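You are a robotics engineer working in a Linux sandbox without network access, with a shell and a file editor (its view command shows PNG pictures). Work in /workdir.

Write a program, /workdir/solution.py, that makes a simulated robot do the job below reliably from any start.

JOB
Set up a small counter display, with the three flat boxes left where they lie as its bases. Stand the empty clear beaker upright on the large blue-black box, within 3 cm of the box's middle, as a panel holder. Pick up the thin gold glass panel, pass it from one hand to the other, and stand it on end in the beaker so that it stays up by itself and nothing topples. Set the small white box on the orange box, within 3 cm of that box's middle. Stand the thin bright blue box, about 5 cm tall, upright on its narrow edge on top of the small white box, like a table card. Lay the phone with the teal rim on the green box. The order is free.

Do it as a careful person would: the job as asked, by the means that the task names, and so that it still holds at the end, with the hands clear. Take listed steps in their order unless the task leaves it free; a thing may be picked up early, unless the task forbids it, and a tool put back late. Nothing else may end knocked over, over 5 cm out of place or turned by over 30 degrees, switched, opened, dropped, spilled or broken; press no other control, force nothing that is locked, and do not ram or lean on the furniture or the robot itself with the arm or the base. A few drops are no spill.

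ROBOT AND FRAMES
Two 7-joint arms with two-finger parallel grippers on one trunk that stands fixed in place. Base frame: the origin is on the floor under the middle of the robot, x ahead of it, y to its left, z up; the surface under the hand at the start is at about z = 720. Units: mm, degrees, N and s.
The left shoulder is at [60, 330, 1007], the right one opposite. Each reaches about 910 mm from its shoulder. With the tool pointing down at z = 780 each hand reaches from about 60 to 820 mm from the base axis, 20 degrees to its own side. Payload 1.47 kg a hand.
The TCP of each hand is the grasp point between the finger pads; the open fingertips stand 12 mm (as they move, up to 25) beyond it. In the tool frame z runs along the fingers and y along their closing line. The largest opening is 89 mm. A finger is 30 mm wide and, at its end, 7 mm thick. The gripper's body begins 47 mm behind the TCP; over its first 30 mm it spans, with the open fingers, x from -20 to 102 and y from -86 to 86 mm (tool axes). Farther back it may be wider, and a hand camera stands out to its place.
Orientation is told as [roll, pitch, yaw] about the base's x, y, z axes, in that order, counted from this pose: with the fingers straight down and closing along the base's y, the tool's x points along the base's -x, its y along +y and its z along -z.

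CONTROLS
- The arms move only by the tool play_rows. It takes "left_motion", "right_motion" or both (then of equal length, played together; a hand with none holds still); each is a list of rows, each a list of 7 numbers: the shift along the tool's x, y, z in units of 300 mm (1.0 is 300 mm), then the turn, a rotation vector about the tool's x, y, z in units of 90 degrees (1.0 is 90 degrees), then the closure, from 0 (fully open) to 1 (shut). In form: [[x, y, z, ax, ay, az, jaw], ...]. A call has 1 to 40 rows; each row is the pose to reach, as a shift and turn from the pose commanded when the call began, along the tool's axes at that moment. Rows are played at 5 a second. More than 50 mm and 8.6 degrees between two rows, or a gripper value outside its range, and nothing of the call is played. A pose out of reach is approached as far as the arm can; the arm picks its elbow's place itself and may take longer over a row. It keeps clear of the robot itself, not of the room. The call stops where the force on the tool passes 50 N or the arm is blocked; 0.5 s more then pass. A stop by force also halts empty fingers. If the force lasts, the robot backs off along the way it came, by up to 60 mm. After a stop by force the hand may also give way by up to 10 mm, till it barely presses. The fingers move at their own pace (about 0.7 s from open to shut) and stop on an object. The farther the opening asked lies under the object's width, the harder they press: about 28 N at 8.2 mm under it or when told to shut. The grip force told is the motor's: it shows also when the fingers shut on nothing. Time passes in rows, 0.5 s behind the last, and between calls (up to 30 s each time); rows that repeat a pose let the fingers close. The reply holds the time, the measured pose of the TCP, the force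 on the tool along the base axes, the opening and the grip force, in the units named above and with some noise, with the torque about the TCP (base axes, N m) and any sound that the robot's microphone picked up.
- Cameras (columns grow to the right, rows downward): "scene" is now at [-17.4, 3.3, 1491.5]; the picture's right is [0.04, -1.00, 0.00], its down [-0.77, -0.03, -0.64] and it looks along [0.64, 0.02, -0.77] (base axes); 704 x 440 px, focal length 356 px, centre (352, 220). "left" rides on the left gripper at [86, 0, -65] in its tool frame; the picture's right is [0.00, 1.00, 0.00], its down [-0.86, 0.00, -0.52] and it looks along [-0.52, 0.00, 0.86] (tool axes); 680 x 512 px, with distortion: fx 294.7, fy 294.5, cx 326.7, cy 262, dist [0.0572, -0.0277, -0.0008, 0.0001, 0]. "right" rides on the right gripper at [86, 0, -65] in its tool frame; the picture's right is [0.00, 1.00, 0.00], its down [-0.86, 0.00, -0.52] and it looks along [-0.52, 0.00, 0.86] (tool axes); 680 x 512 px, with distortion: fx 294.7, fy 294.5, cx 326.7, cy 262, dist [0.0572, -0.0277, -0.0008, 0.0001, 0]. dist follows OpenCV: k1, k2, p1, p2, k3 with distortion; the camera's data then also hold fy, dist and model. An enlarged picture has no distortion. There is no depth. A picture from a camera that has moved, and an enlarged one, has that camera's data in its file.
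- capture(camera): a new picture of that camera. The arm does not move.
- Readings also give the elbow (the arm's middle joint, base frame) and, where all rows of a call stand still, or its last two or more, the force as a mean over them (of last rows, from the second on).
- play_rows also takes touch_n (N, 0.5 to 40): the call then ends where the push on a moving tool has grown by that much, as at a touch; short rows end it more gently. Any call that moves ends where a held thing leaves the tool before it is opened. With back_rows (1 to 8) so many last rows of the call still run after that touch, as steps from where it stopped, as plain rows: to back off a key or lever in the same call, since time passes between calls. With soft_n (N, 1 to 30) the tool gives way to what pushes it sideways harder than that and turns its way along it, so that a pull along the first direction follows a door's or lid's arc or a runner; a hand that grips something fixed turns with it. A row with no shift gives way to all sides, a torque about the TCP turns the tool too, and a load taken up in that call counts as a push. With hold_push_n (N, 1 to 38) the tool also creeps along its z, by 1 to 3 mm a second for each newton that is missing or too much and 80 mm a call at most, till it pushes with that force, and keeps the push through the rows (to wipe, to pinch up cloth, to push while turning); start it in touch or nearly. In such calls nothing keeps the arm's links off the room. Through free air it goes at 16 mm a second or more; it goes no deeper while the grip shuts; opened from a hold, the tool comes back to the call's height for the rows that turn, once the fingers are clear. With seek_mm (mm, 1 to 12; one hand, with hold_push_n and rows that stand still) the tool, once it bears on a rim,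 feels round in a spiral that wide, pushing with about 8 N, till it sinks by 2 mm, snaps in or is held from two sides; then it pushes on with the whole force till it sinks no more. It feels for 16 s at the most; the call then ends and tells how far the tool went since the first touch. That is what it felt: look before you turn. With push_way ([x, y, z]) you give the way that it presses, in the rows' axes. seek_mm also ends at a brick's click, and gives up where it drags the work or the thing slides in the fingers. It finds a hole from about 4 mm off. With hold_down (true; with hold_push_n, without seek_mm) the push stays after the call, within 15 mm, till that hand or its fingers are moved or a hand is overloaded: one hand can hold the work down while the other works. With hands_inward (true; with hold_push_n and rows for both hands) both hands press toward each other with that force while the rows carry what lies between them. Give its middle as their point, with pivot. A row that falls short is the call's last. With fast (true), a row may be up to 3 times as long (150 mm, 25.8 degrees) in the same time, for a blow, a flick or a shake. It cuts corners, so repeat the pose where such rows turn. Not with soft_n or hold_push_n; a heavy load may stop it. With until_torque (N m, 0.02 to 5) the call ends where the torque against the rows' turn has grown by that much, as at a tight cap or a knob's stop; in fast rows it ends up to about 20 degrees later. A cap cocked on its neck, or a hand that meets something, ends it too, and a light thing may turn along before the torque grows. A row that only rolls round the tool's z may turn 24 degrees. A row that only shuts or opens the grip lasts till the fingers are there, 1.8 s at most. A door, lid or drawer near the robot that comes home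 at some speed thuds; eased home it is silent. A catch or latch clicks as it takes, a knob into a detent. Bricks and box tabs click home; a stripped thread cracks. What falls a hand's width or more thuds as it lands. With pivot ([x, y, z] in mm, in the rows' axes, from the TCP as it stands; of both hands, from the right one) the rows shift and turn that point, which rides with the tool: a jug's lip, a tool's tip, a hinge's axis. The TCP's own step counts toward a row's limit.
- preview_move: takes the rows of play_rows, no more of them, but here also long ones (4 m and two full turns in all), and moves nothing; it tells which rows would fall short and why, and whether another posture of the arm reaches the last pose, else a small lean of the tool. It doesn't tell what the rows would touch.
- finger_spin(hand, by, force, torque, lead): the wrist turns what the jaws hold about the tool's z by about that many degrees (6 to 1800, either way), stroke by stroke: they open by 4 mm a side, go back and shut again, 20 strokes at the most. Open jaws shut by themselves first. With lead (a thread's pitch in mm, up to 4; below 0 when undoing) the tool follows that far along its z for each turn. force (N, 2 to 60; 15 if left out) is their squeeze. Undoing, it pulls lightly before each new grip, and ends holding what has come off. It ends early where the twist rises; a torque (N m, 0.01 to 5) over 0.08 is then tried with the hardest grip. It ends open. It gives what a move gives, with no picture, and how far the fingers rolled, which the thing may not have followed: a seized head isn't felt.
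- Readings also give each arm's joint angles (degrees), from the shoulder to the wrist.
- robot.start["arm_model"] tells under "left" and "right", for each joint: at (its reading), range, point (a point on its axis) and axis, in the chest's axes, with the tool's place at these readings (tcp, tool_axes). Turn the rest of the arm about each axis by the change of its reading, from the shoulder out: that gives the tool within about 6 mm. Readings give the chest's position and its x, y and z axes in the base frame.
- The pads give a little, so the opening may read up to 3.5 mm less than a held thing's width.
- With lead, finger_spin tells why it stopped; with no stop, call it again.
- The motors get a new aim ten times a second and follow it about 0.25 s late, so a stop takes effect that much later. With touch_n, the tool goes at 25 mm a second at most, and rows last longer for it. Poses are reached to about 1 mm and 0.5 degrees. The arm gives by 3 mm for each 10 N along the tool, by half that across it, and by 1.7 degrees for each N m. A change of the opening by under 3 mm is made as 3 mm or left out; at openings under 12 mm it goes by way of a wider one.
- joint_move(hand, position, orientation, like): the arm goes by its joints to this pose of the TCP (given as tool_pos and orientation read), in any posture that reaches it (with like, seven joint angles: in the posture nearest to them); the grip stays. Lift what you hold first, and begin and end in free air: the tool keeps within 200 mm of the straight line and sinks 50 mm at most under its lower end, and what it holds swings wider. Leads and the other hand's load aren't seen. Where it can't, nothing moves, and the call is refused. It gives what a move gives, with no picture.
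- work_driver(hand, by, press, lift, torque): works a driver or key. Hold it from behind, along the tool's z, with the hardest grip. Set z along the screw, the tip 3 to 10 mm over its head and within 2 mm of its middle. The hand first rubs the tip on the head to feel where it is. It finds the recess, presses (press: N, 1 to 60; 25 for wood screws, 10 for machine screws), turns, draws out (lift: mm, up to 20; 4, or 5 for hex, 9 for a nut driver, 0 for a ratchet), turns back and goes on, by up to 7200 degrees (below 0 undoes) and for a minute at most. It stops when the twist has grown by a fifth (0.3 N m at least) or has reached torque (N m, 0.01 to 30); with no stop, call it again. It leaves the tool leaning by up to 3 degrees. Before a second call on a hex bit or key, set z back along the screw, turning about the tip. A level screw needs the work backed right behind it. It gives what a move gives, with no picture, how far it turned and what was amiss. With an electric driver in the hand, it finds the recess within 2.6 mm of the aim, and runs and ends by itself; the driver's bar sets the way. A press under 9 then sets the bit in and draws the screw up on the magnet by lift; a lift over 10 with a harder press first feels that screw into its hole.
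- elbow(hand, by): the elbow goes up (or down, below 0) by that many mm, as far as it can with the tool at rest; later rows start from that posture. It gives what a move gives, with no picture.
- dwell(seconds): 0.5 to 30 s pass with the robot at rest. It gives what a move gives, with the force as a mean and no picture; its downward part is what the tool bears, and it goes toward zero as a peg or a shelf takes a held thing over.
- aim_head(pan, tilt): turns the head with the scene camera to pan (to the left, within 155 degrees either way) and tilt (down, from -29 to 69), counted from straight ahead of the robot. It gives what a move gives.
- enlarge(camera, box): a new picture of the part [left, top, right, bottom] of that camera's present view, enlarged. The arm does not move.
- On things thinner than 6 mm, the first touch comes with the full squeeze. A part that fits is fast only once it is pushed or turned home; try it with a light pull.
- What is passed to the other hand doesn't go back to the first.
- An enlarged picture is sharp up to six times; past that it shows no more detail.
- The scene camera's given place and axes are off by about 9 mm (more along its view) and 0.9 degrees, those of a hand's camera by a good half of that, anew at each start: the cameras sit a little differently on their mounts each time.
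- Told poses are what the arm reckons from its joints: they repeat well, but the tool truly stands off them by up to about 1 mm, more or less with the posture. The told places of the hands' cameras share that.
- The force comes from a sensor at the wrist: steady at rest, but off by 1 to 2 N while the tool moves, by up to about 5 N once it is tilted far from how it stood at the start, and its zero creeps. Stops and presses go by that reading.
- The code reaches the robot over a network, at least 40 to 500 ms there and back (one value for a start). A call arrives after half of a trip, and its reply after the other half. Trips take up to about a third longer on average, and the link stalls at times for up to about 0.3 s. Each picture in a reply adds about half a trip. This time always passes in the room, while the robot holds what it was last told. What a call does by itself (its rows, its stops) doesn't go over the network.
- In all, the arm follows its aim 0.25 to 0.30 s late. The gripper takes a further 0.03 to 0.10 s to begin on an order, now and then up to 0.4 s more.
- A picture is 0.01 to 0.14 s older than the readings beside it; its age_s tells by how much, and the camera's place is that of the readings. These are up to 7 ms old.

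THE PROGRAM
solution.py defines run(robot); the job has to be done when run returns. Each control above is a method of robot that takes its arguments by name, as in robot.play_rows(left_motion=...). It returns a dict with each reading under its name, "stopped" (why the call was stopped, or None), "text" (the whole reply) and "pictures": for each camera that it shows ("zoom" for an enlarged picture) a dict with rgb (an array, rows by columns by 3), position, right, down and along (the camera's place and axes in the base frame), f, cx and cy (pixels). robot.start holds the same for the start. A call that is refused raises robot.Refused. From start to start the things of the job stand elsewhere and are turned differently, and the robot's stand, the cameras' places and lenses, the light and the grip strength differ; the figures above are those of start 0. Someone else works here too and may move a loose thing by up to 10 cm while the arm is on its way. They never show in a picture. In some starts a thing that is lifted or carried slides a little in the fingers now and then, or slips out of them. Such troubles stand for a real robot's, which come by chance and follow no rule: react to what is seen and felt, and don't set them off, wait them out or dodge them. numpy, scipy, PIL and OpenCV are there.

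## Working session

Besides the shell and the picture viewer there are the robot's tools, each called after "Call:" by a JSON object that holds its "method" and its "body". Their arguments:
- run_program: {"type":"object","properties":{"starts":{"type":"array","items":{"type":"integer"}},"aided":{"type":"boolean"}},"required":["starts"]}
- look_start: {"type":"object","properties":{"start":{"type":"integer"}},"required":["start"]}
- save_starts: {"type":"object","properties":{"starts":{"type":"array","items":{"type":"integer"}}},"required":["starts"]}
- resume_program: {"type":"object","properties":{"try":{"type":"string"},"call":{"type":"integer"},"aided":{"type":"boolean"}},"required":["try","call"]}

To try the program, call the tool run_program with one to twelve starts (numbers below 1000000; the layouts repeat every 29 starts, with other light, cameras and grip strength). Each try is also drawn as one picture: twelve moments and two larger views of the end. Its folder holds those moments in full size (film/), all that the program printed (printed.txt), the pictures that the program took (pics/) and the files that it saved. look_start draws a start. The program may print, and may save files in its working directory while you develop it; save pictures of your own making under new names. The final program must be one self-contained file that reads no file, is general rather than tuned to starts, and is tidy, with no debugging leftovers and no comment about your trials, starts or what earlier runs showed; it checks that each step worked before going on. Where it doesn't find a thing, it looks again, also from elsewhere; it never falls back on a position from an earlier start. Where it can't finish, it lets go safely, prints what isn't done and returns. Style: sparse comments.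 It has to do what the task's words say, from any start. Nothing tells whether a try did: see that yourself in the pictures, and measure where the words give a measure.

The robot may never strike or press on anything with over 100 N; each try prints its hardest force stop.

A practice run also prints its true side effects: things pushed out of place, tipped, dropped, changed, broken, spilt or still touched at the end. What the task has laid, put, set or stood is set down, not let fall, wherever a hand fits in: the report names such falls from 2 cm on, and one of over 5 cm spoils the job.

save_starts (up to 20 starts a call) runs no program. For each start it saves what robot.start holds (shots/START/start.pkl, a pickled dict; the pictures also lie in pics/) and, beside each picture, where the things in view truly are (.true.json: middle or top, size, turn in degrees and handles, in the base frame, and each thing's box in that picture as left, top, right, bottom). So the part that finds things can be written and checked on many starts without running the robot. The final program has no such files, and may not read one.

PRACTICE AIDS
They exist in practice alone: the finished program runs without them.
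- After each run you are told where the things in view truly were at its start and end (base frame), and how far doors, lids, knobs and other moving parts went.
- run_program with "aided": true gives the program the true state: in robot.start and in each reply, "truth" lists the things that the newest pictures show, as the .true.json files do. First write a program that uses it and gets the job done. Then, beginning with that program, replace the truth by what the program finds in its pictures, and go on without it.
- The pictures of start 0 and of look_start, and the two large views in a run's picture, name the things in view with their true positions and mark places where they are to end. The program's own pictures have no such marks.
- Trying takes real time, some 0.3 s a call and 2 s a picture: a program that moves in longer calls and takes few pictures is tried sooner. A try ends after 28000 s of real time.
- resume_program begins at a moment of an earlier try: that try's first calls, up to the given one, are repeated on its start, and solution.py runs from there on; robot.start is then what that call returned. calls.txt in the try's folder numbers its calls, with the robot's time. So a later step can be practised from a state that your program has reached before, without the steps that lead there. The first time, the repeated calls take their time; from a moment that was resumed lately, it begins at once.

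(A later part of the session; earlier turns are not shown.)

Call:
{"method": "run_program", "body": {"starts": [10,14,1,4,6,7,37,16,32,35,39,19], "aided": true}}

```text
start 10: the program ran to its end; ended at 446 s after 187 calls; force stops 0; side effects: none; picture: runs/025_start10/film.png
truly, at the start (base frame, mm): clear water beaker middle [540.0, -250.0, 778.0], turned 90.0 degrees; screen box middle [540.0, -75.0, 737.0], turned 143.0 degrees; gold glass back middle [780.0, -150.0, 816.0], turned 90.0 degrees; wipes box middle [700.0, 115.0, 733.0], turned -94.0 degrees; back cover box middle [486.0, 150.0, 732.0], turned -174.0 degrees; blue flux box middle [713.0, 318.0, 745.0], turned 84.0 degrees; teal phone middle [721.0, -19.0, 724.0], turned 164.0 degrees; battery box middle [570.0, -375.0, 731.0], turned -103.0 degrees
truly, at the end (base frame, mm): clear water beaker middle [540.0, -75.0, 813.0], turned 52.0 degrees; screen box middle [540.0, -75.0, 737.0], turned 143.0 degrees; gold glass back middle [540.0, -75.0, 857.0], turned -89.0 degrees; wipes box middle [487.0, 150.0, 758.0], turned 96.0 degrees; back cover box middle [486.0, 150.0, 732.0], turned -174.0 degrees; blue flux box middle [487.0, 148.0, 796.0], turned 6.0 degrees; teal phone middle [571.0, -375.0, 746.0], turned 32.0 degrees; battery box middle [570.0, -375.0, 731.0], turned -103.0 degrees; red phone middle [550.0, 500.0, 724.0], turned 90.0 degrees
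truly, parts that move: new phone battery pull tab turns from -9 (shut) to 180 (open) degrees: -9 at the start, -9 to -9 on the way, -9 at the end; ports drawer slides from 0 (shut) to 105 (open) mm: 0 at the start, 0 to 0 on the way, 0 at the end; brackets drawer slides from 0 (shut) to 105 (open) mm: 0 at the start, 0 to 0 on the way, 0 at the end; scrap drawer slides from 0 (shut) to 105 (open) mm: 0 at the start, 0 to 0 on the way, 0 at the end; alcohol pump dish slides from 0 (shut) to 4 (open) mm: -0 at the start, -0 to -0 on the way, -0 at the end; new phone battery lead turns from -10 (shut) to 170 (open) degrees: -0.1 at the start, -0.1 to -0.1 on the way, -0.1 at the end; cameras drawer slides from 0 (shut) to 105 (open) mm: 0 at the start, 0 to 0 on the way, 0 at the end; trays drawer slides from 0 (shut) to 105 (open) mm: 0 at the start, 0 to 0 on the way, 0 at the end

start 14: the program ran to its end; ended at 422 s after 180 calls; force stops 0; side effects: none; picture: runs/025_start14/film.png
truly, at the start (base frame, mm): clear water beaker middle [490.0, -150.0, 778.0], turned 90.0 degrees; screen box middle [441.0, 135.0, 737.0], turned -65.0 degrees; gold glass back middle [730.0, -50.0, 816.0], turned 90.0 degrees; wipes box middle [690.0, 186.0, 733.0], turned -5.0 degrees; back cover box middle [435.0, 302.0, 732.0], turned -86.0 degrees; blue flux box middle [619.0, 384.0, 745.0], turned -164.0 degrees; teal phone middle [675.0, 54.0, 724.0], turned -98.0 degrees; battery box middle [462.0, -293.0, 731.0], turned -59.0 degrees
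truly, at the end (base frame, mm): clear water beaker middle [440.0, 136.0, 813.0], turned 115.0 degrees; screen box middle [441.0, 135.0, 737.0], turned -65.0 degrees; gold glass back middle [439.0, 136.0, 857.0], turned 55.0 degrees; wipes box middle [435.0, 304.0, 758.0], turned 94.0 degrees; back cover box middle [435.0, 302.0, 732.0], turned -86.0 degrees; blue flux box middle [435.0, 304.0, 796.0], turned -86.0 degrees; teal phone middle [464.0, -292.0, 746.0], turned 120.0 degrees; battery box middle [462.0, -293.0, 731.0], turned -59.0 degrees; red phone middle [500.0, 600.0, 724.0], turned 90.0 degrees; charge key middle [666.0, -575.0, 742.0], slid to -0.0 (shut 0.0, open 2.0)
truly, parts that move: charge key slides from 0 (shut) to 2 (open) mm: -0 at the start, -0 to -0 on the way, -0 at the end; new phone battery pull tab turns from -9 (shut) to 180 (open) degrees: -9 at the start, -9 to -9 on the way, -9 at the end; ports drawer slides from 0 (shut) to 105 (open) mm: 0 at the start, 0 to 0 on the way, 0 at the end; brackets drawer slides from 0 (shut) to 105 (open) mm: 0 at the start, 0 to 0 on the way, 0 at the end; new phone battery lead turns from -10 (shut) to 170 (open) degrees: -0.1 at the start, -0.1 to -0.1 on the way, -0.1 at the end; alcohol pump dish slides from 0 (shut) to 4 (open) mm: -0 at the start, -0 to -0 on the way, -0 at the end; flat phone battery lead turns from -10 (shut) to 170 (open) degrees: -0.1 at the start, -0.1 to -0.1 on the way, -0.1 at the end; old phone battery pull tab turns from -9 (shut) to 180 (open) degrees: -9 at the start, -9 to -9 on the way, -9 at the end

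start 1: the program ran to its end; ended at 490 s after 219 calls; force stops 0; side effects: none; picture: runs/025_start1/film.png
truly, at the start (base frame, mm): clear water beaker middle [490.0, -100.0, 778.0], turned 90.0 degrees; screen box middle [427.0, 106.0, 737.0], turned -126.0 degrees; gold glass back middle [730.0, 0.0, 816.0], turned 90.0 degrees; wipes box middle [693.0, 253.0, 733.0], turned -42.0 degrees; back cover box middle [548.0, 354.0, 732.0], turned -168.0 degrees; blue flux box middle [752.0, 438.0, 745.0], turned -22.0 degrees; teal phone middle [701.0, 114.0, 724.0], turned -76.0 degrees; battery box middle [475.0, -327.0, 731.0], turned -143.0 degrees
truly, at the end (base frame, mm): clear water beaker middle [428.0, 106.0, 813.0], turned -111.0 degrees; screen box middle [427.0, 106.0, 737.0], turned -126.0 degrees; gold glass back middle [428.0, 107.0, 857.0], turned 110.0 degrees; wipes box middle [548.0, 355.0, 758.0], turned 12.0 degrees; back cover box middle [548.0, 354.0, 732.0], turned -168.0 degrees; blue flux box middle [550.0, 355.0, 796.0], turned 12.0 degrees; teal phone middle [474.0, -329.0, 746.0], turned 37.0 degrees; battery box middle [474.0, -327.0, 731.0], turned -143.0 degrees; red phone middle [500.0, 650.0, 724.0], turned 90.0 degrees; charge key middle [666.0, -525.0, 742.0], slid to -0.0 (shut 0.0, open 2.0)
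truly, parts that move: charge key slides from 0 (shut) to 2 (open) mm: -0 at the start, -0 to -0 on the way, -0 at the end; new phone battery pull tab turns from -9 (shut) to 180 (open) degrees: -9 at the start, -9 to -9 on the way, -9 at the end; ports drawer slides from 0 (shut) to 105 (open) mm: 0 at the start, 0 to 0 on the way, 0 at the end; new phone battery lead turns from -10 (shut) to 170 (open) degrees: -0.1 at the start, -0.1 to -0.1 on the way, -0.1 at the end; alcohol pump dish slides from 0 (shut) to 4 (open) mm: -0 at the start, -0 to -0 on the way, -0 at the end; flat phone battery lead turns from -10 (shut) to 170 (open) degrees: -0.1 at the start, -0.1 to -0.1 on the way, -0.1 at the end; old phone battery pull tab turns from -9 (shut) to 180 (open) degrees: -9 at the start, -9 to -9 on the way, -9 at the end; brackets drawer slides from 0 (shut) to 105 (open) mm: 0 at the start, 0 to 0 on the way, 0 at the end

start 4: the program ran to its end; ended at 389 s after 198 calls; force stops 0; side effects: none; picture: runs/025_start4/film.png
truly, at the start (base frame, mm): clear water beaker middle [490.0, -150.0, 778.0], turned 90.0 degrees; screen box middle [495.0, 16.0, 737.0], turned 153.0 degrees; gold glass back middle [730.0, -50.0, 816.0], turned 90.0 degrees; wipes box middle [748.0, 209.0, 733.0], turned 161.0 degrees; back cover box middle [526.0, 301.0, 732.0], turned -28.0 degrees; blue flux box middle [753.0, 341.0, 745.0], turned -108.0 degrees; teal phone middle [704.0, 78.0, 724.0], turned 112.0 degrees; battery box middle [518.0, -399.0, 731.0], turned -113.0 degrees
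truly, at the end (base frame, mm): clear water beaker middle [493.0, 17.0, 813.0], turned 81.0 degrees; screen box middle [495.0, 16.0, 737.0], turned 153.0 degrees; gold glass back middle [493.0, 16.0, 857.0], turned -110.0 degrees; wipes box middle [527.0, 302.0, 758.0], turned 62.0 degrees; back cover box middle [526.0, 301.0, 732.0], turned -28.0 degrees; blue flux box middle [528.0, 302.0, 796.0], turned 152.0 degrees; teal phone middle [519.0, -398.0, 746.0], turned 67.0 degrees; battery box middle [518.0, -399.0, 731.0], turned -113.0 degrees; red phone middle [500.0, 600.0, 724.0], turned 90.0 degrees; charge key middle [666.0, -575.0, 742.0], slid to -0.0 (shut 0.0, open 2.0)
truly, parts that move: charge key slides from 0 (shut) to 2 (open) mm: -0 at the start, -0 to -0 on the way, -0 at the end; new phone battery pull tab turns from -9 (shut) to 180 (open) degrees: -9 at the start, -9 to -9 on the way, -9 at the end; ports drawer slides from 0 (shut) to 105 (open) mm: 0 at the start, 0 to 0 on the way, 0 at the end; brackets drawer slides from 0 (shut) to 105 (open) mm: 0 at the start, 0 to 0 on the way, 0 at the end; new phone battery lead turns from -10 (shut) to 170 (open) degrees: -0.1 at the start, -0.1 to -0.1 on the way, -0.1 at the end; alcohol pump dish slides from 0 (shut) to 4 (open) mm: -0 at the start, -0 to -0 on the way, -0 at the end; flat phone battery lead turns from -10 (shut) to 170 (open) degrees: -0.1 at the start, -0.1 to -0.1 on the way, -0.1 at the end; scrap drawer slides from 0 (shut) to 105 (open) mm: 0 at the start, 0 to 0 on the way, 0 at the end

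start 6: the program ran to its end; ended at 341 s after 180 calls; force stops 0; side effects: none; picture: runs/025_start6/film.png
truly, at the start (base frame, mm): clear water beaker middle [540.0, -100.0, 778.0], turned 90.0 degrees; screen box middle [552.0, 125.0, 737.0], turned -89.0 degrees; gold glass back middle [780.0, 0.0, 816.0], turned 90.0 degrees; wipes box middle [805.0, 322.0, 733.0], turned 152.0 degrees; back cover box middle [591.0, 407.0, 732.0], turned -158.0 degrees; blue flux box middle [735.0, 448.0, 745.0], turned 82.0 degrees; teal phone middle [733.0, 172.0, 724.0], turned 36.0 degrees; battery box middle [488.0, -236.0, 731.0], turned -150.0 degrees
truly, at the end (base frame, mm): clear water beaker middle [553.0, 124.0, 813.0], turned 1.0 degrees; screen box middle [552.0, 125.0, 737.0], turned -90.0 degrees; gold glass back middle [552.0, 122.0, 857.0], turned -122.0 degrees; wipes box middle [591.0, 408.0, 758.0], turned -68.0 degrees; back cover box middle [591.0, 407.0, 732.0], turned -158.0 degrees; blue flux box middle [590.0, 407.0, 796.0], turned 22.0 degrees; teal phone middle [490.0, -237.0, 746.0], turned 30.0 degrees; battery box middle [488.0, -236.0, 731.0], turned -150.0 degrees; red phone middle [550.0, 650.0, 724.0], turned 90.0 degrees
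truly, parts that move: new phone battery pull tab turns from -9 (shut) to 180 (open) degrees: -9 at the start, -9 to -9 on the way, -9 at the end; charge key slides from 0 (shut) to 2 (open) mm: -0 at the start, -0 to -0 on the way, -0 at the end; alcohol pump dish slides from 0 (shut) to 4 (open) mm: -0 at the start, -0 to -0 on the way, -0 at the end; flat phone battery lead turns from -10 (shut) to 170 (open) degrees: -0.1 at the start, -0.1 to -0.1 on the way, -0.1 at the end; ports drawer slides from 0 (shut) to 105 (open) mm: 0 at the start, 0 to 0 on the way, 0 at the end; brackets drawer slides from 0 (shut) to 105 (open) mm: 0 at the start, 0 to 0 on the way, 0 at the end; scrap drawer slides from 0 (shut) to 105 (open) mm: 0 at the start, 0 to 0 on the way, 0 at the end; new phone battery lead turns from -10 (shut) to 170 (open) degrees: -0.1 at the start, -0.1 to -0.1 on the way, -0.1 at the end

start 7: the program ran to its end; ended at 391 s after 182 calls; force stops 0; side effects: none; picture: runs/025_start7/film.png
truly, at the start (base frame, mm): clear water beaker middle [540.0, -150.0, 778.0], turned 90.0 degrees; screen box middle [573.0, 64.0, 737.0], turned -34.0 degrees; gold glass back middle [780.0, -50.0, 816.0], turned 90.0 degrees; wipes box middle [724.0, 221.0, 733.0], turned -80.0 degrees; back cover box middle [557.0, 361.0, 732.0], turned -174.0 degrees; blue flux box middle [670.0, 397.0, 745.0], turned -27.0 degrees; teal phone middle [809.0, 98.0, 724.0], turned 18.0 degrees; battery box middle [519.0, -333.0, 731.0], turned -171.0 degrees
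truly, at the end (base frame, mm): clear water beaker middle [572.0, 65.0, 813.0], turned 55.0 degrees; screen box middle [573.0, 64.0, 737.0], turned -34.0 degrees; gold glass back middle [572.0, 65.0, 857.0], turned -150.0 degrees; wipes box middle [558.0, 362.0, 758.0], turned -174.0 degrees; back cover box middle [557.0, 361.0, 732.0], turned -174.0 degrees; blue flux box middle [559.0, 365.0, 796.0], turned 4.0 degrees; teal phone middle [516.0, -337.0, 746.0], turned -6.0 degrees; battery box middle [519.0, -333.0, 731.0], turned -171.0 degrees; red phone middle [550.0, 600.0, 724.0], turned 90.0 degrees
truly, parts that move: new phone battery pull tab turns from -9 (shut) to 180 (open) degrees: -9 at the start, -9 to -9 on the way, -9 at the end; ports drawer slides from 0 (shut) to 105 (open) mm: 0 at the start, 0 to 0 on the way, 0 at the end; charge key slides from 0 (shut) to 2 (open) mm: -0 at the start, -0 to -0 on the way, -0 at the end; alcohol pump dish slides from 0 (shut) to 4 (open) mm: -0 at the start, -0 to -0 on the way, -0 at the end; flat phone battery lead turns from -10 (shut) to 170 (open) degrees: -0.1 at the start, -0.1 to -0.1 on the way, -0.1 at the end; brackets drawer slides from 0 (shut) to 105 (open) mm: 0 at the start, 0 to 0 on the way, 0 at the end; scrap drawer slides from 0 (shut) to 105 (open) mm: 0 at the start, 0 to 0 on the way, 0 at the end; trays drawer slides from 0 (shut) to 105 (open) mm: 0 at the start, 0 to 0 on the way, 0 at the end

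start 37: the program ran to its end; ended at 543 s after 264 calls; force stops 0; side effects: none; picture: runs/025_start37/film.png
truly, at the start (base frame, mm): clear water beaker middle [540.0, -150.0, 778.0], turned 90.0 degrees; screen box middle [485.0, 97.0, 737.0], turned 49.0 degrees; gold glass back middle [780.0, -50.0, 816.0], turned 90.0 degrees; wipes box middle [713.0, 284.0, 733.0], turned -119.0 degrees; back cover box middle [468.0, 308.0, 732.0], turned 138.0 degrees; blue flux box middle [640.0, 346.0, 745.0], turned 1.0 degrees; teal phone middle [742.0, 93.0, 724.0], turned -14.0 degrees; battery box middle [557.0, -302.0, 731.0], turned -99.0 degrees
truly, at the end (base frame, mm): clear water beaker middle [483.0, 93.0, 813.0], turned 140.0 degrees; screen box middle [485.0, 97.0, 737.0], turned 49.0 degrees; gold glass back middle [482.0, 92.0, 856.0], turned -169.0 degrees; wipes box middle [468.0, 307.0, 758.0], turned -42.0 degrees; back cover box middle [468.0, 308.0, 732.0], turned 138.0 degrees; blue flux box middle [466.0, 307.0, 796.0], turned -132.0 degrees; teal phone middle [560.0, -301.0, 746.0], turned 66.0 degrees; battery box middle [557.0, -302.0, 731.0], turned -99.0 degrees; red phone middle [550.0, 600.0, 724.0], turned 90.0 degrees
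truly, parts that move: new phone battery pull tab turns from -9 (shut) to 180 (open) degrees: -9 at the start, -9 to -9 on the way, -9 at the end; ports drawer slides from 0 (shut) to 105 (open) mm: 0 at the start, 0 to 0 on the way, 0 at the end; charge key slides from 0 (shut) to 2 (open) mm: -0 at the start, -0 to -0 on the way, -0 at the end; alcohol pump dish slides from 0 (shut) to 4 (open) mm: -0 at the start, -0 to -0 on the way, -0 at the end; brackets drawer slides from 0 (shut) to 105 (open) mm: 0 at the start, 0 to 0 on the way, 0 at the end; scrap drawer slides from 0 (shut) to 105 (open) mm: 0 at the start, 0 to 0 on the way, 0 at the end

start 16: the program ran to its end; ended at 419 s after 213 calls; force stops 0; side effects: none; picture: runs/025_start16/film.png
truly, at the start (base frame, mm): clear water beaker middle [540.0, -150.0, 778.0], turned 90.0 degrees; screen box middle [479.0, 69.0, 737.0], turned -1.0 degrees; gold glass back middle [780.0, -50.0, 816.0], turned 90.0 degrees; wipes box middle [614.0, 196.0, 733.0], turned 49.0 degrees; back cover box middle [469.0, 281.0, 732.0], turned -176.0 degrees; blue flux box middle [610.0, 306.0, 745.0], turned 86.0 degrees; teal phone middle [659.0, -69.0, 724.0], turned -171.0 degrees; battery box middle [587.0, -350.0, 731.0], turned 103.0 degrees
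truly, at the end (base frame, mm): clear water beaker middle [479.0, 72.0, 813.0], turned 88.0 degrees; screen box middle [479.0, 69.0, 737.0], turned -1.0 degrees; gold glass back middle [478.0, 71.0, 856.0], turned 179.0 degrees; wipes box middle [468.0, 282.0, 758.0], turned 4.0 degrees; back cover box middle [469.0, 281.0, 732.0], turned -176.0 degrees; blue flux box middle [468.0, 284.0, 796.0], turned 93.0 degrees; teal phone middle [584.0, -350.0, 746.0], turned 103.0 degrees; battery box middle [587.0, -350.0, 731.0], turned 103.0 degrees; red phone middle [550.0, 600.0, 724.0], turned 90.0 degrees
truly, parts that move: new phone battery pull tab turns from -9 (shut) to 180 (open) degrees: -9 at the start, -9 to -9 on the way, -9 at the end; ports drawer slides from 0 (shut) to 105 (open) mm: 0 at the start, 0 to 0 on the way, 0 at the end; charge key slides from 0 (shut) to 2 (open) mm: -0 at the start, -0 to -0 on the way, -0 at the end; alcohol pump dish slides from 0 (shut) to 4 (open) mm: -0 at the start, -0 to -0 on the way, -0 at the end; brackets drawer slides from 0 (shut) to 105 (open) mm: 0 at the start, 0 to 0 on the way, 0 at the end; scrap drawer slides from 0 (shut) to 105 (open) mm: 0 at the start, 0 to 0 on the way, 0 at the end

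start 32: the program ran to its end; ended at 976 s after 455 calls; force stops 0; side effects: none; picture: runs/025_start32/film.png
truly, at the start (base frame, mm): clear water beaker middle [390.0, -200.0, 778.0], turned 90.0 degrees; screen box middle [315.0, 63.0, 737.0], turned -15.0 degrees; gold glass back middle [630.0, -100.0, 816.0], turned 90.0 degrees; wipes box middle [574.0, 235.0, 733.0], turned 143.0 degrees; back cover box middle [395.0, 284.0, 732.0], turned 145.0 degrees; blue flux box middle [623.0, 334.0, 745.0], turned 104.0 degrees; teal phone middle [684.0, 136.0, 724.0], turned 178.0 degrees; battery box middle [436.0, -374.0, 731.0], turned -124.0 degrees
truly, at the end (base frame, mm): clear water beaker middle [314.0, 66.0, 812.0], turned 88.0 degrees; screen box middle [315.0, 63.0, 737.0], turned -15.0 degrees; gold glass back middle [514.0, -104.0, 721.0], turned 1.0 degrees; wipes box middle [395.0, 283.0, 758.0], turned 145.0 degrees; back cover box middle [395.0, 284.0, 732.0], turned 145.0 degrees; blue flux box middle [396.0, 283.0, 796.0], turned 55.0 degrees; teal phone middle [439.0, -374.0, 746.0], turned -124.0 degrees; battery box middle [436.0, -374.0, 731.0], turned -124.0 degrees; red phone middle [400.0, 550.0, 724.0], turned 90.0 degrees; charge key middle [566.0, -625.0, 742.0], slid to -0.0 (shut 0.0, open 2.0); battery charger middle [605.0, -580.0, 732.0], turned -90.0 degrees; blue circuit board middle [590.0, 610.0, 721.0], turned 102.0 degrees; gold phone middle [605.0, -350.0, 723.0], turned -180.0 degrees
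truly, parts that move: charge key slides from 0 (shut) to 2 (open) mm: -0 at the start, -0 to -0 on the way, -0 at the end; new phone battery pull tab turns from -9 (shut) to 180 (open) degrees: -9 at the start, -9 to -9 on the way, -9 at the end; ports drawer slides from 0 (shut) to 105 (open) mm: 0 at the start, 0 to 0 on the way, 0 at the end; brackets drawer slides from 0 (shut) to 105 (open) mm: 0 at the start, 0 to 0 on the way, 0 at the end; scrap drawer slides from 0 (shut) to 105 (open) mm: 0 at the start, 0 to 0 on the way, 0 at the end; new phone battery lead turns from -10 (shut) to 170 (open) degrees: -0.1 at the start, -0.1 to -0.1 on the way, -0.1 at the end; cameras drawer slides from 0 (shut) to 105 (open) mm: 0 at the start, 0 to 0 on the way, 0 at the end; alcohol pump dish slides from 0 (shut) to 4 (open) mm: -0 at the start, -0 to -0 on the way, -0 at the end

start 35: the program ran to its end; ended at 678 s after 303 calls; force stops 0; side effects: none; picture: runs/025_start35/film.png
truly, at the start (base frame, mm): clear water beaker middle [540.0, -100.0, 778.0], turned 90.0 degrees; screen box middle [552.0, 125.0, 737.0], turned -89.0 degrees; gold glass back middle [780.0, 0.0, 816.0], turned 90.0 degrees; wipes box middle [805.0, 322.0, 733.0], turned 152.0 degrees; back cover box middle [591.0, 407.0, 732.0], turned -158.0 degrees; blue flux box middle [735.0, 448.0, 745.0], turned 82.0 degrees; teal phone middle [733.0, 172.0, 724.0], turned 36.0 degrees; battery box middle [488.0, -236.0, 731.0], turned -150.0 degrees; cotton bud pot middle [780.0, 0.0, 767.0], turned 90.0 degrees; black circuit board middle [750.0, -115.0, 721.0], turned 82.0 degrees
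truly, at the end (base frame, mm): clear water beaker middle [545.0, 124.0, 813.0], turned -1.0 degrees; screen box middle [552.0, 125.0, 737.0], turned -89.0 degrees; gold glass back middle [547.0, 124.0, 857.0], turned -3.0 degrees; wipes box middle [592.0, 408.0, 758.0], turned -158.0 degrees; back cover box middle [591.0, 407.0, 732.0], turned -158.0 degrees; blue flux box middle [591.0, 408.0, 796.0], turned 21.0 degrees; teal phone middle [489.0, -237.0, 746.0], turned 30.0 degrees; battery box middle [488.0, -236.0, 731.0], turned -150.0 degrees; red phone middle [550.0, 650.0, 724.0], turned 90.0 degrees
truly, parts that move: new phone battery pull tab turns from -9 (shut) to 180 (open) degrees: -9 at the start, -9 to -9 on the way, -9 at the end; charge key slides from 0 (shut) to 2 (open) mm: -0 at the start, -0 to -0 on the way, -0 at the end; alcohol pump dish slides from 0 (shut) to 4 (open) mm: -0 at the start, -0 to -0 on the way, -0 at the end; flat phone battery lead turns from -10 (shut) to 170 (open) degrees: -0.1 at the start, -0.1 to -0.1 on the way, -0.1 at the end; ports drawer slides from 0 (shut) to 105 (open) mm: 0 at the start, 0 to 0 on the way, 0 at the end; brackets drawer slides from 0 (shut) to 105 (open) mm: 0 at the start, 0 to 0 on the way, 0 at the end; scrap drawer slides from 0 (shut) to 105 (open) mm: 0 at the start, 0 to 0 on the way, 0 at the end; new phone battery lead turns from -10 (shut) to 170 (open) degrees: -0.1 at the start, -0.1 to -0.1 on the way, -0.1 at the end

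start 39: the program ran to its end; ended at 580 s after 257 calls; force stops 0; side effects: none; picture: runs/025_start39/film.png
truly, at the start (base frame, mm): clear water beaker middle [540.0, -250.0, 778.0], turned 90.0 degrees; screen box middle [540.0, -75.0, 737.0], turned 143.0 degrees; gold glass back middle [780.0, -150.0, 816.0], turned 90.0 degrees; wipes box middle [700.0, 115.0, 733.0], turned -94.0 degrees; back cover box middle [486.0, 150.0, 732.0], turned -174.0 degrees; blue flux box middle [713.0, 318.0, 745.0], turned 84.0 degrees; teal phone middle [721.0, -19.0, 724.0], turned 164.0 degrees; battery box middle [570.0, -375.0, 731.0], turned -103.0 degrees
truly, at the end (base frame, mm): clear water beaker middle [541.0, -76.0, 813.0], turned 53.0 degrees; screen box middle [540.0, -75.0, 737.0], turned 143.0 degrees; gold glass back middle [428.0, 336.0, 721.0], turned 168.0 degrees; wipes box middle [486.0, 148.0, 758.0], turned 97.0 degrees; back cover box middle [486.0, 150.0, 732.0], turned -174.0 degrees; blue flux box middle [485.0, 149.0, 796.0], turned 7.0 degrees; teal phone middle [575.0, -375.0, 746.0], turned -103.0 degrees; battery box middle [570.0, -375.0, 731.0], turned -103.0 degrees; red phone middle [550.0, 500.0, 724.0], turned 90.0 degrees
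truly, parts that move: new phone battery pull tab turns from -9 (shut) to 180 (open) degrees: -9 at the start, -9 to -9 on the way, -9 at the end; ports drawer slides from 0 (shut) to 105 (open) mm: 0 at the start, 0 to 0 on the way, 0 at the end; brackets drawer slides from 0 (shut) to 105 (open) mm: 0 at the start, 0 to 0 on the way, 0 at the end; scrap drawer slides from 0 (shut) to 105 (open) mm: 0 at the start, 0 to 0 on the way, 0 at the end; alcohol pump dish slides from 0 (shut) to 4 (open) mm: -0 at the start, -0 to -0 on the way, -0 at the end; new phone battery lead turns from -10 (shut) to 170 (open) degrees: -0.1 at the start, -0.1 to -0.1 on the way, -0.1 at the end; cameras drawer slides from 0 (shut) to 105 (open) mm: 0 at the start, 0 to 0 on the way, 0 at the end; trays drawer slides from 0 (shut) to 105 (open) mm: 0 at the start, 0 to 0 on the way, 0 at the end

start 19: the program ran to its end; ended at 500 s after 220 calls; force stops 0; side effects: none; picture: runs/025_start19/film.png
truly, at the start (base frame, mm): clear water beaker middle [540.0, -150.0, 778.0], turned 90.0 degrees; screen box middle [482.0, 25.0, 737.0], turned -171.0 degrees; gold glass back middle [780.0, -50.0, 816.0], turned 90.0 degrees; wipes box middle [687.0, 193.0, 733.0], turned -6.0 degrees; back cover box middle [550.0, 274.0, 732.0], turned 149.0 degrees; blue flux box middle [684.0, 321.0, 745.0], turned -28.0 degrees; teal phone middle [653.0, -22.0, 724.0], turned -94.0 degrees; battery box middle [608.0, -411.0, 731.0], turned -73.0 degrees
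truly, at the end (base frame, mm): clear water beaker middle [484.0, 25.0, 813.0], turned 99.0 degrees; screen box middle [482.0, 25.0, 737.0], turned -171.0 degrees; gold glass back middle [484.0, 25.0, 857.0], turned 116.0 degrees; wipes box middle [550.0, 274.0, 758.0], turned 149.0 degrees; back cover box middle [550.0, 274.0, 732.0], turned 149.0 degrees; blue flux box middle [549.0, 273.0, 796.0], turned -30.0 degrees; teal phone middle [610.0, -411.0, 746.0], turned -73.0 degrees; battery box middle [608.0, -411.0, 731.0], turned -73.0 degrees; red phone middle [550.0, 600.0, 724.0], turned 90.0 degrees
truly, parts that move: new phone battery pull tab turns from -9 (shut) to 180 (open) degrees: -9 at the start, -9 to -9 on the way, -9 at the end; ports drawer slides from 0 (shut) to 105 (open) mm: 0 at the start, 0 to 0 on the way, 0 at the end; charge key slides from 0 (shut) to 2 (open) mm: -0 at the start, -0 to -0 on the way, -0 at the end; alcohol pump dish slides from 0 (shut) to 4 (open) mm: -0 at the start, -0 to -0 on the way, -0 at the end; flat phone battery lead turns from -10 (shut) to 170 (open) degrees: -0.1 at the start, -0.1 to -0.1 on the way, -0.1 at the end; brackets drawer slides from 0 (shut) to 105 (open) mm: 0 at the start, 0 to 0 on the way, 0 at the end; new phone battery lead turns from -10 (shut) to 170 (open) degrees: -0.1 at the start, -0.1 to -0.1 on the way, -0.1 at the end; old phone battery pull tab turns from -9 (shut) to 180 (open) degrees: -9 at the start, -9 to -9 on the way, -9 at the end
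```

```bash
cd /workdir; for n in 32 39; do r=runs/025_start$n; echo "== $r"; awk '/DROP/{f=1} f' $r/dbg.txt | grep -E "DROP|Setback|Not |Traceback|< seek|way_out|truth panel|track.*panel|plan panel|pick_up|> rise" | cut -c1-210; done; for n in 10 14 1 4 6 7 37 16 35 19; do r=runs/025_start$n; echo "== $r"; awk '/DROP/{f=1} f' $r/dbg.txt | grep -E "Setback|Not |Traceback|< seek|way_out|pick_up" | cut -c1-130; done
```

```text
== runs/025_start32
[256] DROP panel [445.1, -62.2, 989.6] yaw 25 tilt 67 ERR [-93.9, 86.8, 110.6]
[258] Setback: the panel slipped out of the left hand
[263]       truth panel ([292.0, -16.0, 756.0], -178.0, 0) [755.0, 757.0]
[323]   < seek True panel [292.2, -17.2, 756.0] yaw -88 tilt 0 ERR [0.2, -1.2, 0.0] cpu 3.1
[323]  < plan panel cost 61.0 left 
[323]  > pick_up (call 151 pic 43) panel left own 4.0 lean 10
[332]   < track True panel [292.4, -15.3, 756.0] yaw -88 tilt 0 ERR [0.4, 0.7, 0.0] share [0.91, 0.92, 0.92, 0.92] 
[351]       truth panel ([316.0, 60.0, 910.0], -90.0, 0) [909.0, 912.0]
[361]       truth panel ([316.0, 59.0, 871.0], -90.0, 0) [870.0, 872.0]
[361]   < track True panel [315.4, 58.6, 871.0] yaw 0 tilt 0 ERR [-0.6, -0.4, 0.0] share [0.34, 0.8, 0.27, 0.79] 
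[361]  < plan panel cost 5.6 left 
[361]  > pick_up (call 168 pic 46) panel left own 3.5 lean 38
[370]   < track True panel [317.0, 57.7, 871.0] yaw 0 tilt 0 ERR [1.0, -1.3, 0.0] share [0.35, 0.36, 0.38, 0.95] 
[382]       truth panel ([315.0, 60.0, 970.0], -43.0, 90) [895.0, 1045.0]
[382]       truth panel ([315.0, 60.0, 970.0], -47.0, 90) [895.0, 1045.0]
[396]       truth panel ([313.0, 62.0, 987.0], -41.0, 90) [910.0, 1064.0]
[408]       truth panel ([313.0, 64.0, 979.0], -7.0, 90) [903.0, 1055.0]
[408]       truth panel ([313.0, 64.0, 979.0], -8.0, 90) [903.0, 1055.0]
[422]       truth panel ([311.0, 66.0, 987.0], -40.0, 90) [909.0, 1064.0]
[422]       truth panel ([311.0, 66.0, 987.0], -39.0, 90) [909.0, 1064.0]
[433] Setback: the panel does not clear the beaker's rim
[441]       truth panel ([360.0, 460.0, 1019.0], 91.0, 38) [972.0, 1065.0]
[452]       truth panel ([310.0, 64.0, 980.0], -10.0, 90) [904.0, 1056.0]
[452]       truth panel ([310.0, 64.0, 980.0], -9.0, 90) [904.0, 1056.0]
[465]       truth panel ([306.0, 66.0, 986.0], -36.0, 90) [909.0, 1063.0]
[476]       truth panel ([305.0, 62.0, 980.0], -2.0, 90) [905.0, 1055.0]
[490]       truth panel ([305.0, 66.0, 988.0], -36.0, 90) [911.0, 1064.0]
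[498] Setback: the panel does not clear the beaker's rim
[506]       truth panel ([360.0, 459.0, 1019.0], 91.0, 38) [972.0, 1066.0]
[517]       truth panel ([308.0, 64.0, 980.0], -13.0, 90) [905.0, 1055.0]
[517]       truth panel ([308.0, 64.0, 980.0], -14.0, 90) [905.0, 1055.0]
[530]       truth panel ([304.0, 65.0, 988.0], -34.0, 90) [912.0, 1065.0]
[542]       truth panel ([305.0, 61.0, 980.0], 14.0, 90) [905.0, 1055.0]
[542]       truth panel ([305.0, 61.0, 980.0], 15.0, 90) [905.0, 1055.0]
[556]       truth panel ([305.0, 66.0, 988.0], -40.0, 90) [912.0, 1064.0]
[564] Setback: the panel does not clear the beaker's rim
[573]       truth panel ([360.0, 459.0, 1019.0], 90.0, 37) [972.0, 1065.0]
[584]       truth panel ([309.0, 63.0, 980.0], 142.0, 90) [906.0, 1055.0]
[584]       truth panel ([309.0, 63.0, 981.0], 143.0, 90) [906.0, 1056.0]
[597]       truth panel ([305.0, 66.0, 987.0], -37.0, 90) [911.0, 1063.0]
[609]       truth panel ([306.0, 64.0, 979.0], -46.0, 90) [904.0, 1054.0]
[609]       truth panel ([306.0, 64.0, 979.0], -45.0, 90) [904.0, 1054.0]
[620]       truth panel ([304.0, 63.0, 980.0], 90.0, 90) [905.0, 1055.0]
[632] Setback: the panel does not clear the beaker's rim
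[640]       truth panel ([360.0, 459.0, 1019.0], 90.0, 38) [973.0, 1066.0]
[640]       truth panel ([360.0, 459.0, 1019.0], 90.0, 37) [973.0, 1066.0]
[650]       truth panel ([308.0, 62.0, 981.0], 137.0, 90) [906.0, 1055.0]
[650]       truth panel ([308.0, 62.0, 981.0], 138.0, 90) [906.0, 1055.0]
[664]       truth panel ([304.0, 66.0, 987.0], -39.0, 90) [911.0, 1064.0]
[676]       truth panel ([305.0, 64.0, 981.0], 115.0, 90) [906.0, 1055.0]
[688]       truth panel ([305.0, 64.0, 981.0], -145.0, 90) [906.0, 1055.0]
[688]       truth panel ([305.0, 64.0, 981.0], -153.0, 90) [906.0, 1055.0]
[699] Setback: the panel does not clear the beaker's rim
[707]       truth panel ([360.0, 459.0, 1019.0], 90.0, 37) [973.0, 1065.0]
[718]       truth panel ([308.0, 62.0, 981.0], 167.0, 90) [906.0, 1055.0]
[718]       truth panel ([308.0, 62.0, 981.0], 165.0, 90) [906.0, 1056.0]
[731]       truth panel ([304.0, 65.0, 988.0], -39.0, 90) [912.0, 1064.0]
[731]       truth panel ([304.0, 65.0, 988.0], -38.0, 90) [912.0, 1064.0]
[742]       truth panel ([305.0, 63.0, 980.0], 82.0, 90) [905.0, 1054.0]
[742]       truth panel ([305.0, 63.0, 980.0], 83.0, 90) [905.0, 1054.0]
[753]       truth panel ([305.0, 64.0, 980.0], 116.0, 90) [906.0, 1055.0]
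[753]       truth panel ([305.0, 64.0, 980.0], 115.0, 90) [906.0, 1055.0]
[762] Setback: the panel does not clear the beaker's rim
[771]       truth panel ([360.0, 460.0, 1019.0], 90.0, 38) [972.0, 1066.0]
[781]       truth panel ([308.0, 62.0, 980.0], 100.0, 90) [905.0, 1054.0]
[781]       truth panel ([308.0, 62.0, 980.0], 114.0, 90) [906.0, 1055.0]
[795]       truth panel ([304.0, 66.0, 988.0], -36.0, 90) [912.0, 1064.0]
[807]       truth panel ([305.0, 64.0, 980.0], 141.0, 90) [906.0, 1055.0]
[807]       truth panel ([305.0, 64.0, 980.0], 138.0, 90) [906.0, 1055.0]
[818]       truth panel ([306.0, 64.0, 981.0], 113.0, 90) [906.0, 1056.0]
[827] Setback: the panel does not clear the beaker's rim
[836]       truth panel ([360.0, 459.0, 1020.0], 90.0, 38) [973.0, 1066.0]
[846]       truth panel ([308.0, 63.0, 980.0], 156.0, 90) [906.0, 1055.0]
[846]       truth panel ([308.0, 63.0, 981.0], 159.0, 90) [906.0, 1055.0]
[860]       truth panel ([303.0, 66.0, 988.0], -42.0, 90) [912.0, 1064.0]
[871]       truth panel ([305.0, 63.0, 981.0], 130.0, 90) [906.0, 1055.0]
[871]       truth panel ([305.0, 63.0, 981.0], 129.0, 90) [906.0, 1055.0]
[882]       truth panel ([305.0, 63.0, 981.0], 121.0, 90) [907.0, 1056.0]
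[891] Setback: the panel does not clear the beaker's rim
[900]       truth panel ([360.0, 459.0, 1018.0], 90.0, 37) [972.0, 1064.0]
[911]       truth panel ([307.0, 65.0, 981.0], 105.0, 90) [906.0, 1055.0]
[911]       truth panel ([307.0, 65.0, 981.0], 106.0, 90) [906.0, 1056.0]
[922]       truth panel ([305.0, 64.0, 980.0], 113.0, 90) [905.0, 1055.0]
[922]       truth panel ([305.0, 64.0, 980.0], 114.0, 90) [905.0, 1054.0]
[932]       truth panel ([305.0, 64.0, 981.0], 135.0, 90) [906.0, 1055.0]
[943]       truth panel ([304.0, 64.0, 980.0], 61.0, 91) [906.0, 1055.0]
[943]       truth panel ([304.0, 64.0, 980.0], 62.0, 91) [906.0, 1055.0]
[952] Setback: the panel does not clear the beaker's rim
[976] Not done: the panel is not in its place at the beaker.
== runs/025_start39
[180] DROP panel [680.0, 32.9, 878.6] yaw 26 tilt 5 ERR [-100.0, 182.9, 62.6]
[182] Setback: the panel slipped out of the right hand
[189]       truth panel ([683.0, 32.0, 728.0], 128.0, 5) [720.0, 736.0]
[243]   < seek True panel [684.5, 33.1, 728.4] yaw 39 tilt 5 ERR [1.5, 1.1, 0.4] cpu 3.8
[243]  < plan panel cost inf None 
[243]  > pick_up (call 121 pic 36) phone right own 8.1 lean 10
[274]       truth panel ([626.0, 41.0, 721.0], 131.0, 0) [720.0, 722.0]
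[282]  < plan panel cost inf None 
[282]   < way_out panel ('right', 14, array([650.,  62., 728.]), (np.float64(44.99999999999996), np.float64(0.0))) 
[287]   < track False panel [684.5, 33.1, 728.4] yaw 39 tilt 5 ERR [58.5, -7.9, 7.4] share [0.35, 0.09, 0.09, 0.09] 
[298]    < track False panel [684.5, 33.1, 728.4] yaw 39 tilt 5 ERR [58.5, -7.9, 7.4] share [0.32, 0.31, 0.08, 0.07] 
[351]    < track False panel [684.5, 33.1, 728.4] yaw 39 tilt 5 ERR [58.5, -7.9, 7.4] share [0.21, 0.35, 0.05, 0.07] 
[351]    < seek True panel [626.4, 41.7, 721.0] yaw 41 tilt 0 ERR [0.4, 0.7, 0.0] cpu 3.5
[351]  < plan panel cost inf None 
[351]   < way_out panel ('right', 44, array([599., 199., 721.]), (np.float64(167.78177198281256), np.float64(30.000000000000004))) cpu 24.2
[388]   < track True panel [627.2, 42.1, 721.0] yaw 42 tilt 0 ERR [1.2, 1.1, 0.0] share [0.57, 0.58, 0.63, 0.92] 
[409]       truth panel ([598.0, 200.0, 721.0], 103.0, 0) [720.0, 722.0]
[409]    < track True panel [597.7, 201.3, 721.0] yaw 13 tilt 0 ERR [-0.3, 1.3, 0.0] share [0.17, 0.21, 0.2, 0.89] 
[409]  < plan panel cost inf None 
[409]   < way_out panel ('right', 44, array([586., 270., 721.]), (np.float64(69.99999999999999), np.float64(0.0))) cpu 4.0
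[422]   < track True panel [599.5, 201.1, 721.0] yaw 13 tilt 0 ERR [1.5, 1.1, 0.0] share [0.17, 0.14, 0.22, 0.9] 
[445]       truth panel ([585.0, 272.0, 721.0], 103.0, 0) [720.0, 722.0]
[445]    < track True panel [585.2, 273.1, 721.0] yaw 13 tilt 0 ERR [0.2, 1.1, 0.0] share [0.39, 0.39, 0.39, 0.91] 
[445]  < plan panel cost inf None 
[445]   < way_out panel ('right', 44, array([493., 350., 721.]), (np.float64(114.89223095067076), np.float64(29.99999999999998))) cpu 3.3
[456]   < track True panel [587.3, 273.0, 721.0] yaw 13 tilt 0 ERR [2.3, 1.0, 0.0] share [0.43, 0.42, 0.43, 0.74] 
[476]       truth panel ([499.0, 351.0, 721.0], 129.0, 0) [720.0, 722.0]
[476]    < track True panel [498.3, 351.5, 721.0] yaw 40 tilt 0 ERR [-0.7, 0.5, 0.0] share [0.94, 0.94, 0.94, 0.94] 
[476]  < plan panel cost inf None 
[476]    < plan panel cost 12.0 right 
[476]   < way_out panel ('right', 44, array([424., 320., 721.]), (np.float64(53.425013727491724), np.float64(50.43919437864099))) cpu 1.8
[486]   < track True panel [500.5, 351.4, 721.0] yaw 40 tilt 0 ERR [1.5, 0.4, 0.0] share [0.42, 0.09, 0.44, 0.77] 
[510]       truth panel ([430.0, 340.0, 721.0], 163.0, 0) [720.0, 722.0]
[510]    < track True panel [428.5, 339.6, 721.0] yaw 75 tilt 0 ERR [-1.5, -0.4, 0.0] share [0.35, 0.14, 0.15, 0.85] 
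[510]  < plan panel cost inf None 
[510]    < plan panel cost 12.0 right 
[510]   < way_out panel ('right', 44, array([424., 320., 721.]), (np.float64(10.227992811463555), np.float64(15.00421027371549))) cpu 1.7
[521]   < track True panel [431.6, 340.8, 721.0] yaw 74 tilt 0 ERR [1.6, 0.8, 0.0] share [0.62, 0.11, 1.0, 1.0] 
[543]       truth panel ([429.0, 340.0, 721.0], 164.0, 0) [720.0, 722.0]
[543]    < track True panel [427.1, 339.7, 721.0] yaw 75 tilt 0 ERR [-1.9, -0.3, 0.0] share [0.39, 0.15, 0.16, 0.95] 
[543]  < plan panel cost inf None 
[543]    < plan panel cost 12.0 right 
[543]   < way_out panel ('right', 44, array([424., 320., 721.]), (np.float64(10.481980751289434), np.float64(14.67477189482982))) cpu 1.8
[556]   < track True panel [430.5, 340.5, 721.0] yaw 75 tilt 0 ERR [1.5, 0.5, 0.0] share [0.99, 0.12, 0.98, 0.98] 
[578]       truth panel ([428.0, 336.0, 721.0], 168.0, 0) [720.0, 722.0]
[578]    < track True panel [426.7, 335.8, 721.0] yaw 78 tilt 0 ERR [-1.3, -0.2, 0.0] share [0.36, 0.18, 0.14, 0.95] 
[578]   < track True panel [426.7, 335.8, 721.0] yaw 78 tilt 0 ERR [-1.3, -0.2, 0.0] share [0.96, 0.96, 0.96, 0.96] 
[578] Not done: the panel is not in its place at the beaker.
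== runs/025_start10
[213] Setback: injected drop
[284]   < seek True panel [724.2, -7.5, 729.0] yaw 68 tilt 0 ERR [0.2, -0.5, 0.0] cpu 3.8
[284]  > pick_up (call 123 pic 36) panel right own 0.8 lean 20
[380]  > pick_up (call 155 pic 44) phone right own 10.3 lean 46
== runs/025_start14
[209] Setback: injected drop
[285]   < seek True panel [697.7, 67.3, 729.0] yaw -73 tilt 0 ERR [-0.3, -0.7, 0.0] cpu 3.4
[285]  > pick_up (call 123 pic 36) panel right own 7.4 lean 31
[361]  > pick_up (call 154 pic 44) phone right own 0.9 lean 10
== runs/025_start1
[384] Setback: injected drop
[454]   < seek True phone [476.4, -325.7, 746.0] yaw 38 tilt 0 ERR [0.4, 0.3, 0.0] cpu 1.6
[454]  > pick_up (call 197 pic 60) phone right own 0.2 lean 10
== runs/025_start4
[84] Setback: injected drop
[150]   < seek True beaker [494.0, 16.9, 812.5] yaw 0 tilt 0 ERR [-1.0, -0.1, -0.5] cpu 4.3
[150]  > pick_up (call 70 pic 26) beaker left own 0.0 lean 0
[187]  > pick_up (call 91 pic 28) white box left own 0.2 lean 10
[211]  > pick_up (call 106 pic 32) blue box left own 0.2 lean 10
[246]  > pick_up (call 123 pic 36) panel right own 1.2 lean 10
[318]  > pick_up (call 157 pic 44) phone left own 0.9 lean 10
[347]  > pick_up (call 173 pic 48) phone right own 0.2 lean 10
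== runs/025_start6
[141] Setback: injected drop
[203]   < seek True white box [589.1, 403.1, 758.0] yaw -67 tilt 0 ERR [-1.9, 0.1, 0.0] cpu 4.6
[203]  > pick_up (call 109 pic 33) white box left own 0.2 lean 10
[228]  > pick_up (call 123 pic 37) blue box left own 0.0 lean 0
[253]  > pick_up (call 137 pic 41) panel right own 8.8 lean 38
== runs/025_start7
[161] Setback: injected drop
[234]   < seek True blue box [559.2, 373.3, 796.0] yaw 6 tilt 0 ERR [0.2, 1.3, 0.0] cpu 5.0
[234]  > pick_up (call 109 pic 33) blue box left own 0.0 lean 0
[269]  > pick_up (call 124 pic 37) panel right own 5.8 lean 38
[344]  > pick_up (call 157 pic 45) phone left own 5.1 lean 46
== runs/025_start37
[391] Setback: injected drop
[452]   < seek True panel [485.9, 93.3, 856.5] yaw 37 tilt 90 ERR [-0.1, -0.7, 1.5] cpu 3.1
[452]  > pick_up (call 219 pic 70) panel left own 0.0 lean 0
[490]  > pick_up (call 236 pic 75) phone left own 7.8 lean 30
== runs/025_start16
[274] Setback: injected drop
[336]   < seek True panel [476.8, 70.5, 855.8] yaw -13 tilt 88 ERR [-0.2, 1.5, 0.8] cpu 3.6
[336]  > pick_up (call 169 pic 54) phone right own 5.1 lean 20
[378]  > pick_up (call 190 pic 58) panel left own 0.0 lean 2
== runs/025_start35
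[271] Setback: the panel slipped out of the right hand
[340]   < seek True panel [701.6, 57.1, 721.0] yaw -32 tilt 0 ERR [1.6, 0.1, 0.0] cpu 3.2
[340]   < way_out panel ('right', 44, array([579., -46., 721.]), (np.float64(158.1229296076725), np.float64(29.99999999999998))) c
[372]   < way_out panel ('right', 44, array([420., -40., 721.]), (np.float64(158.3903887113366), np.float64(28.381571743486575))) 
[402]  > pick_up (call 175 pic 53) panel right own 1.7 lean 10
[437]  > pick_up (call 188 pic 56) panel right own 4.5 lean 38
[514] Setback: the panel does not clear the beaker's rim
[572] Setback: the panel does not clear the beaker's rim
[633] Setback: the panel does not clear the beaker's rim
== runs/025_start19
[236] Setback: injected drop
[308]   < seek True panel [656.9, 53.5, 729.0] yaw 71 tilt 0 ERR [-0.1, -0.5, 0.0] cpu 3.6
[308]  > pick_up (call 142 pic 41) panel right own 2.8 lean 0
[414]  > pick_up (call 180 pic 49) phone left own 0.0 lean 0
[451]  > pick_up (call 196 pic 53) phone right own 0.2 lean 10
```

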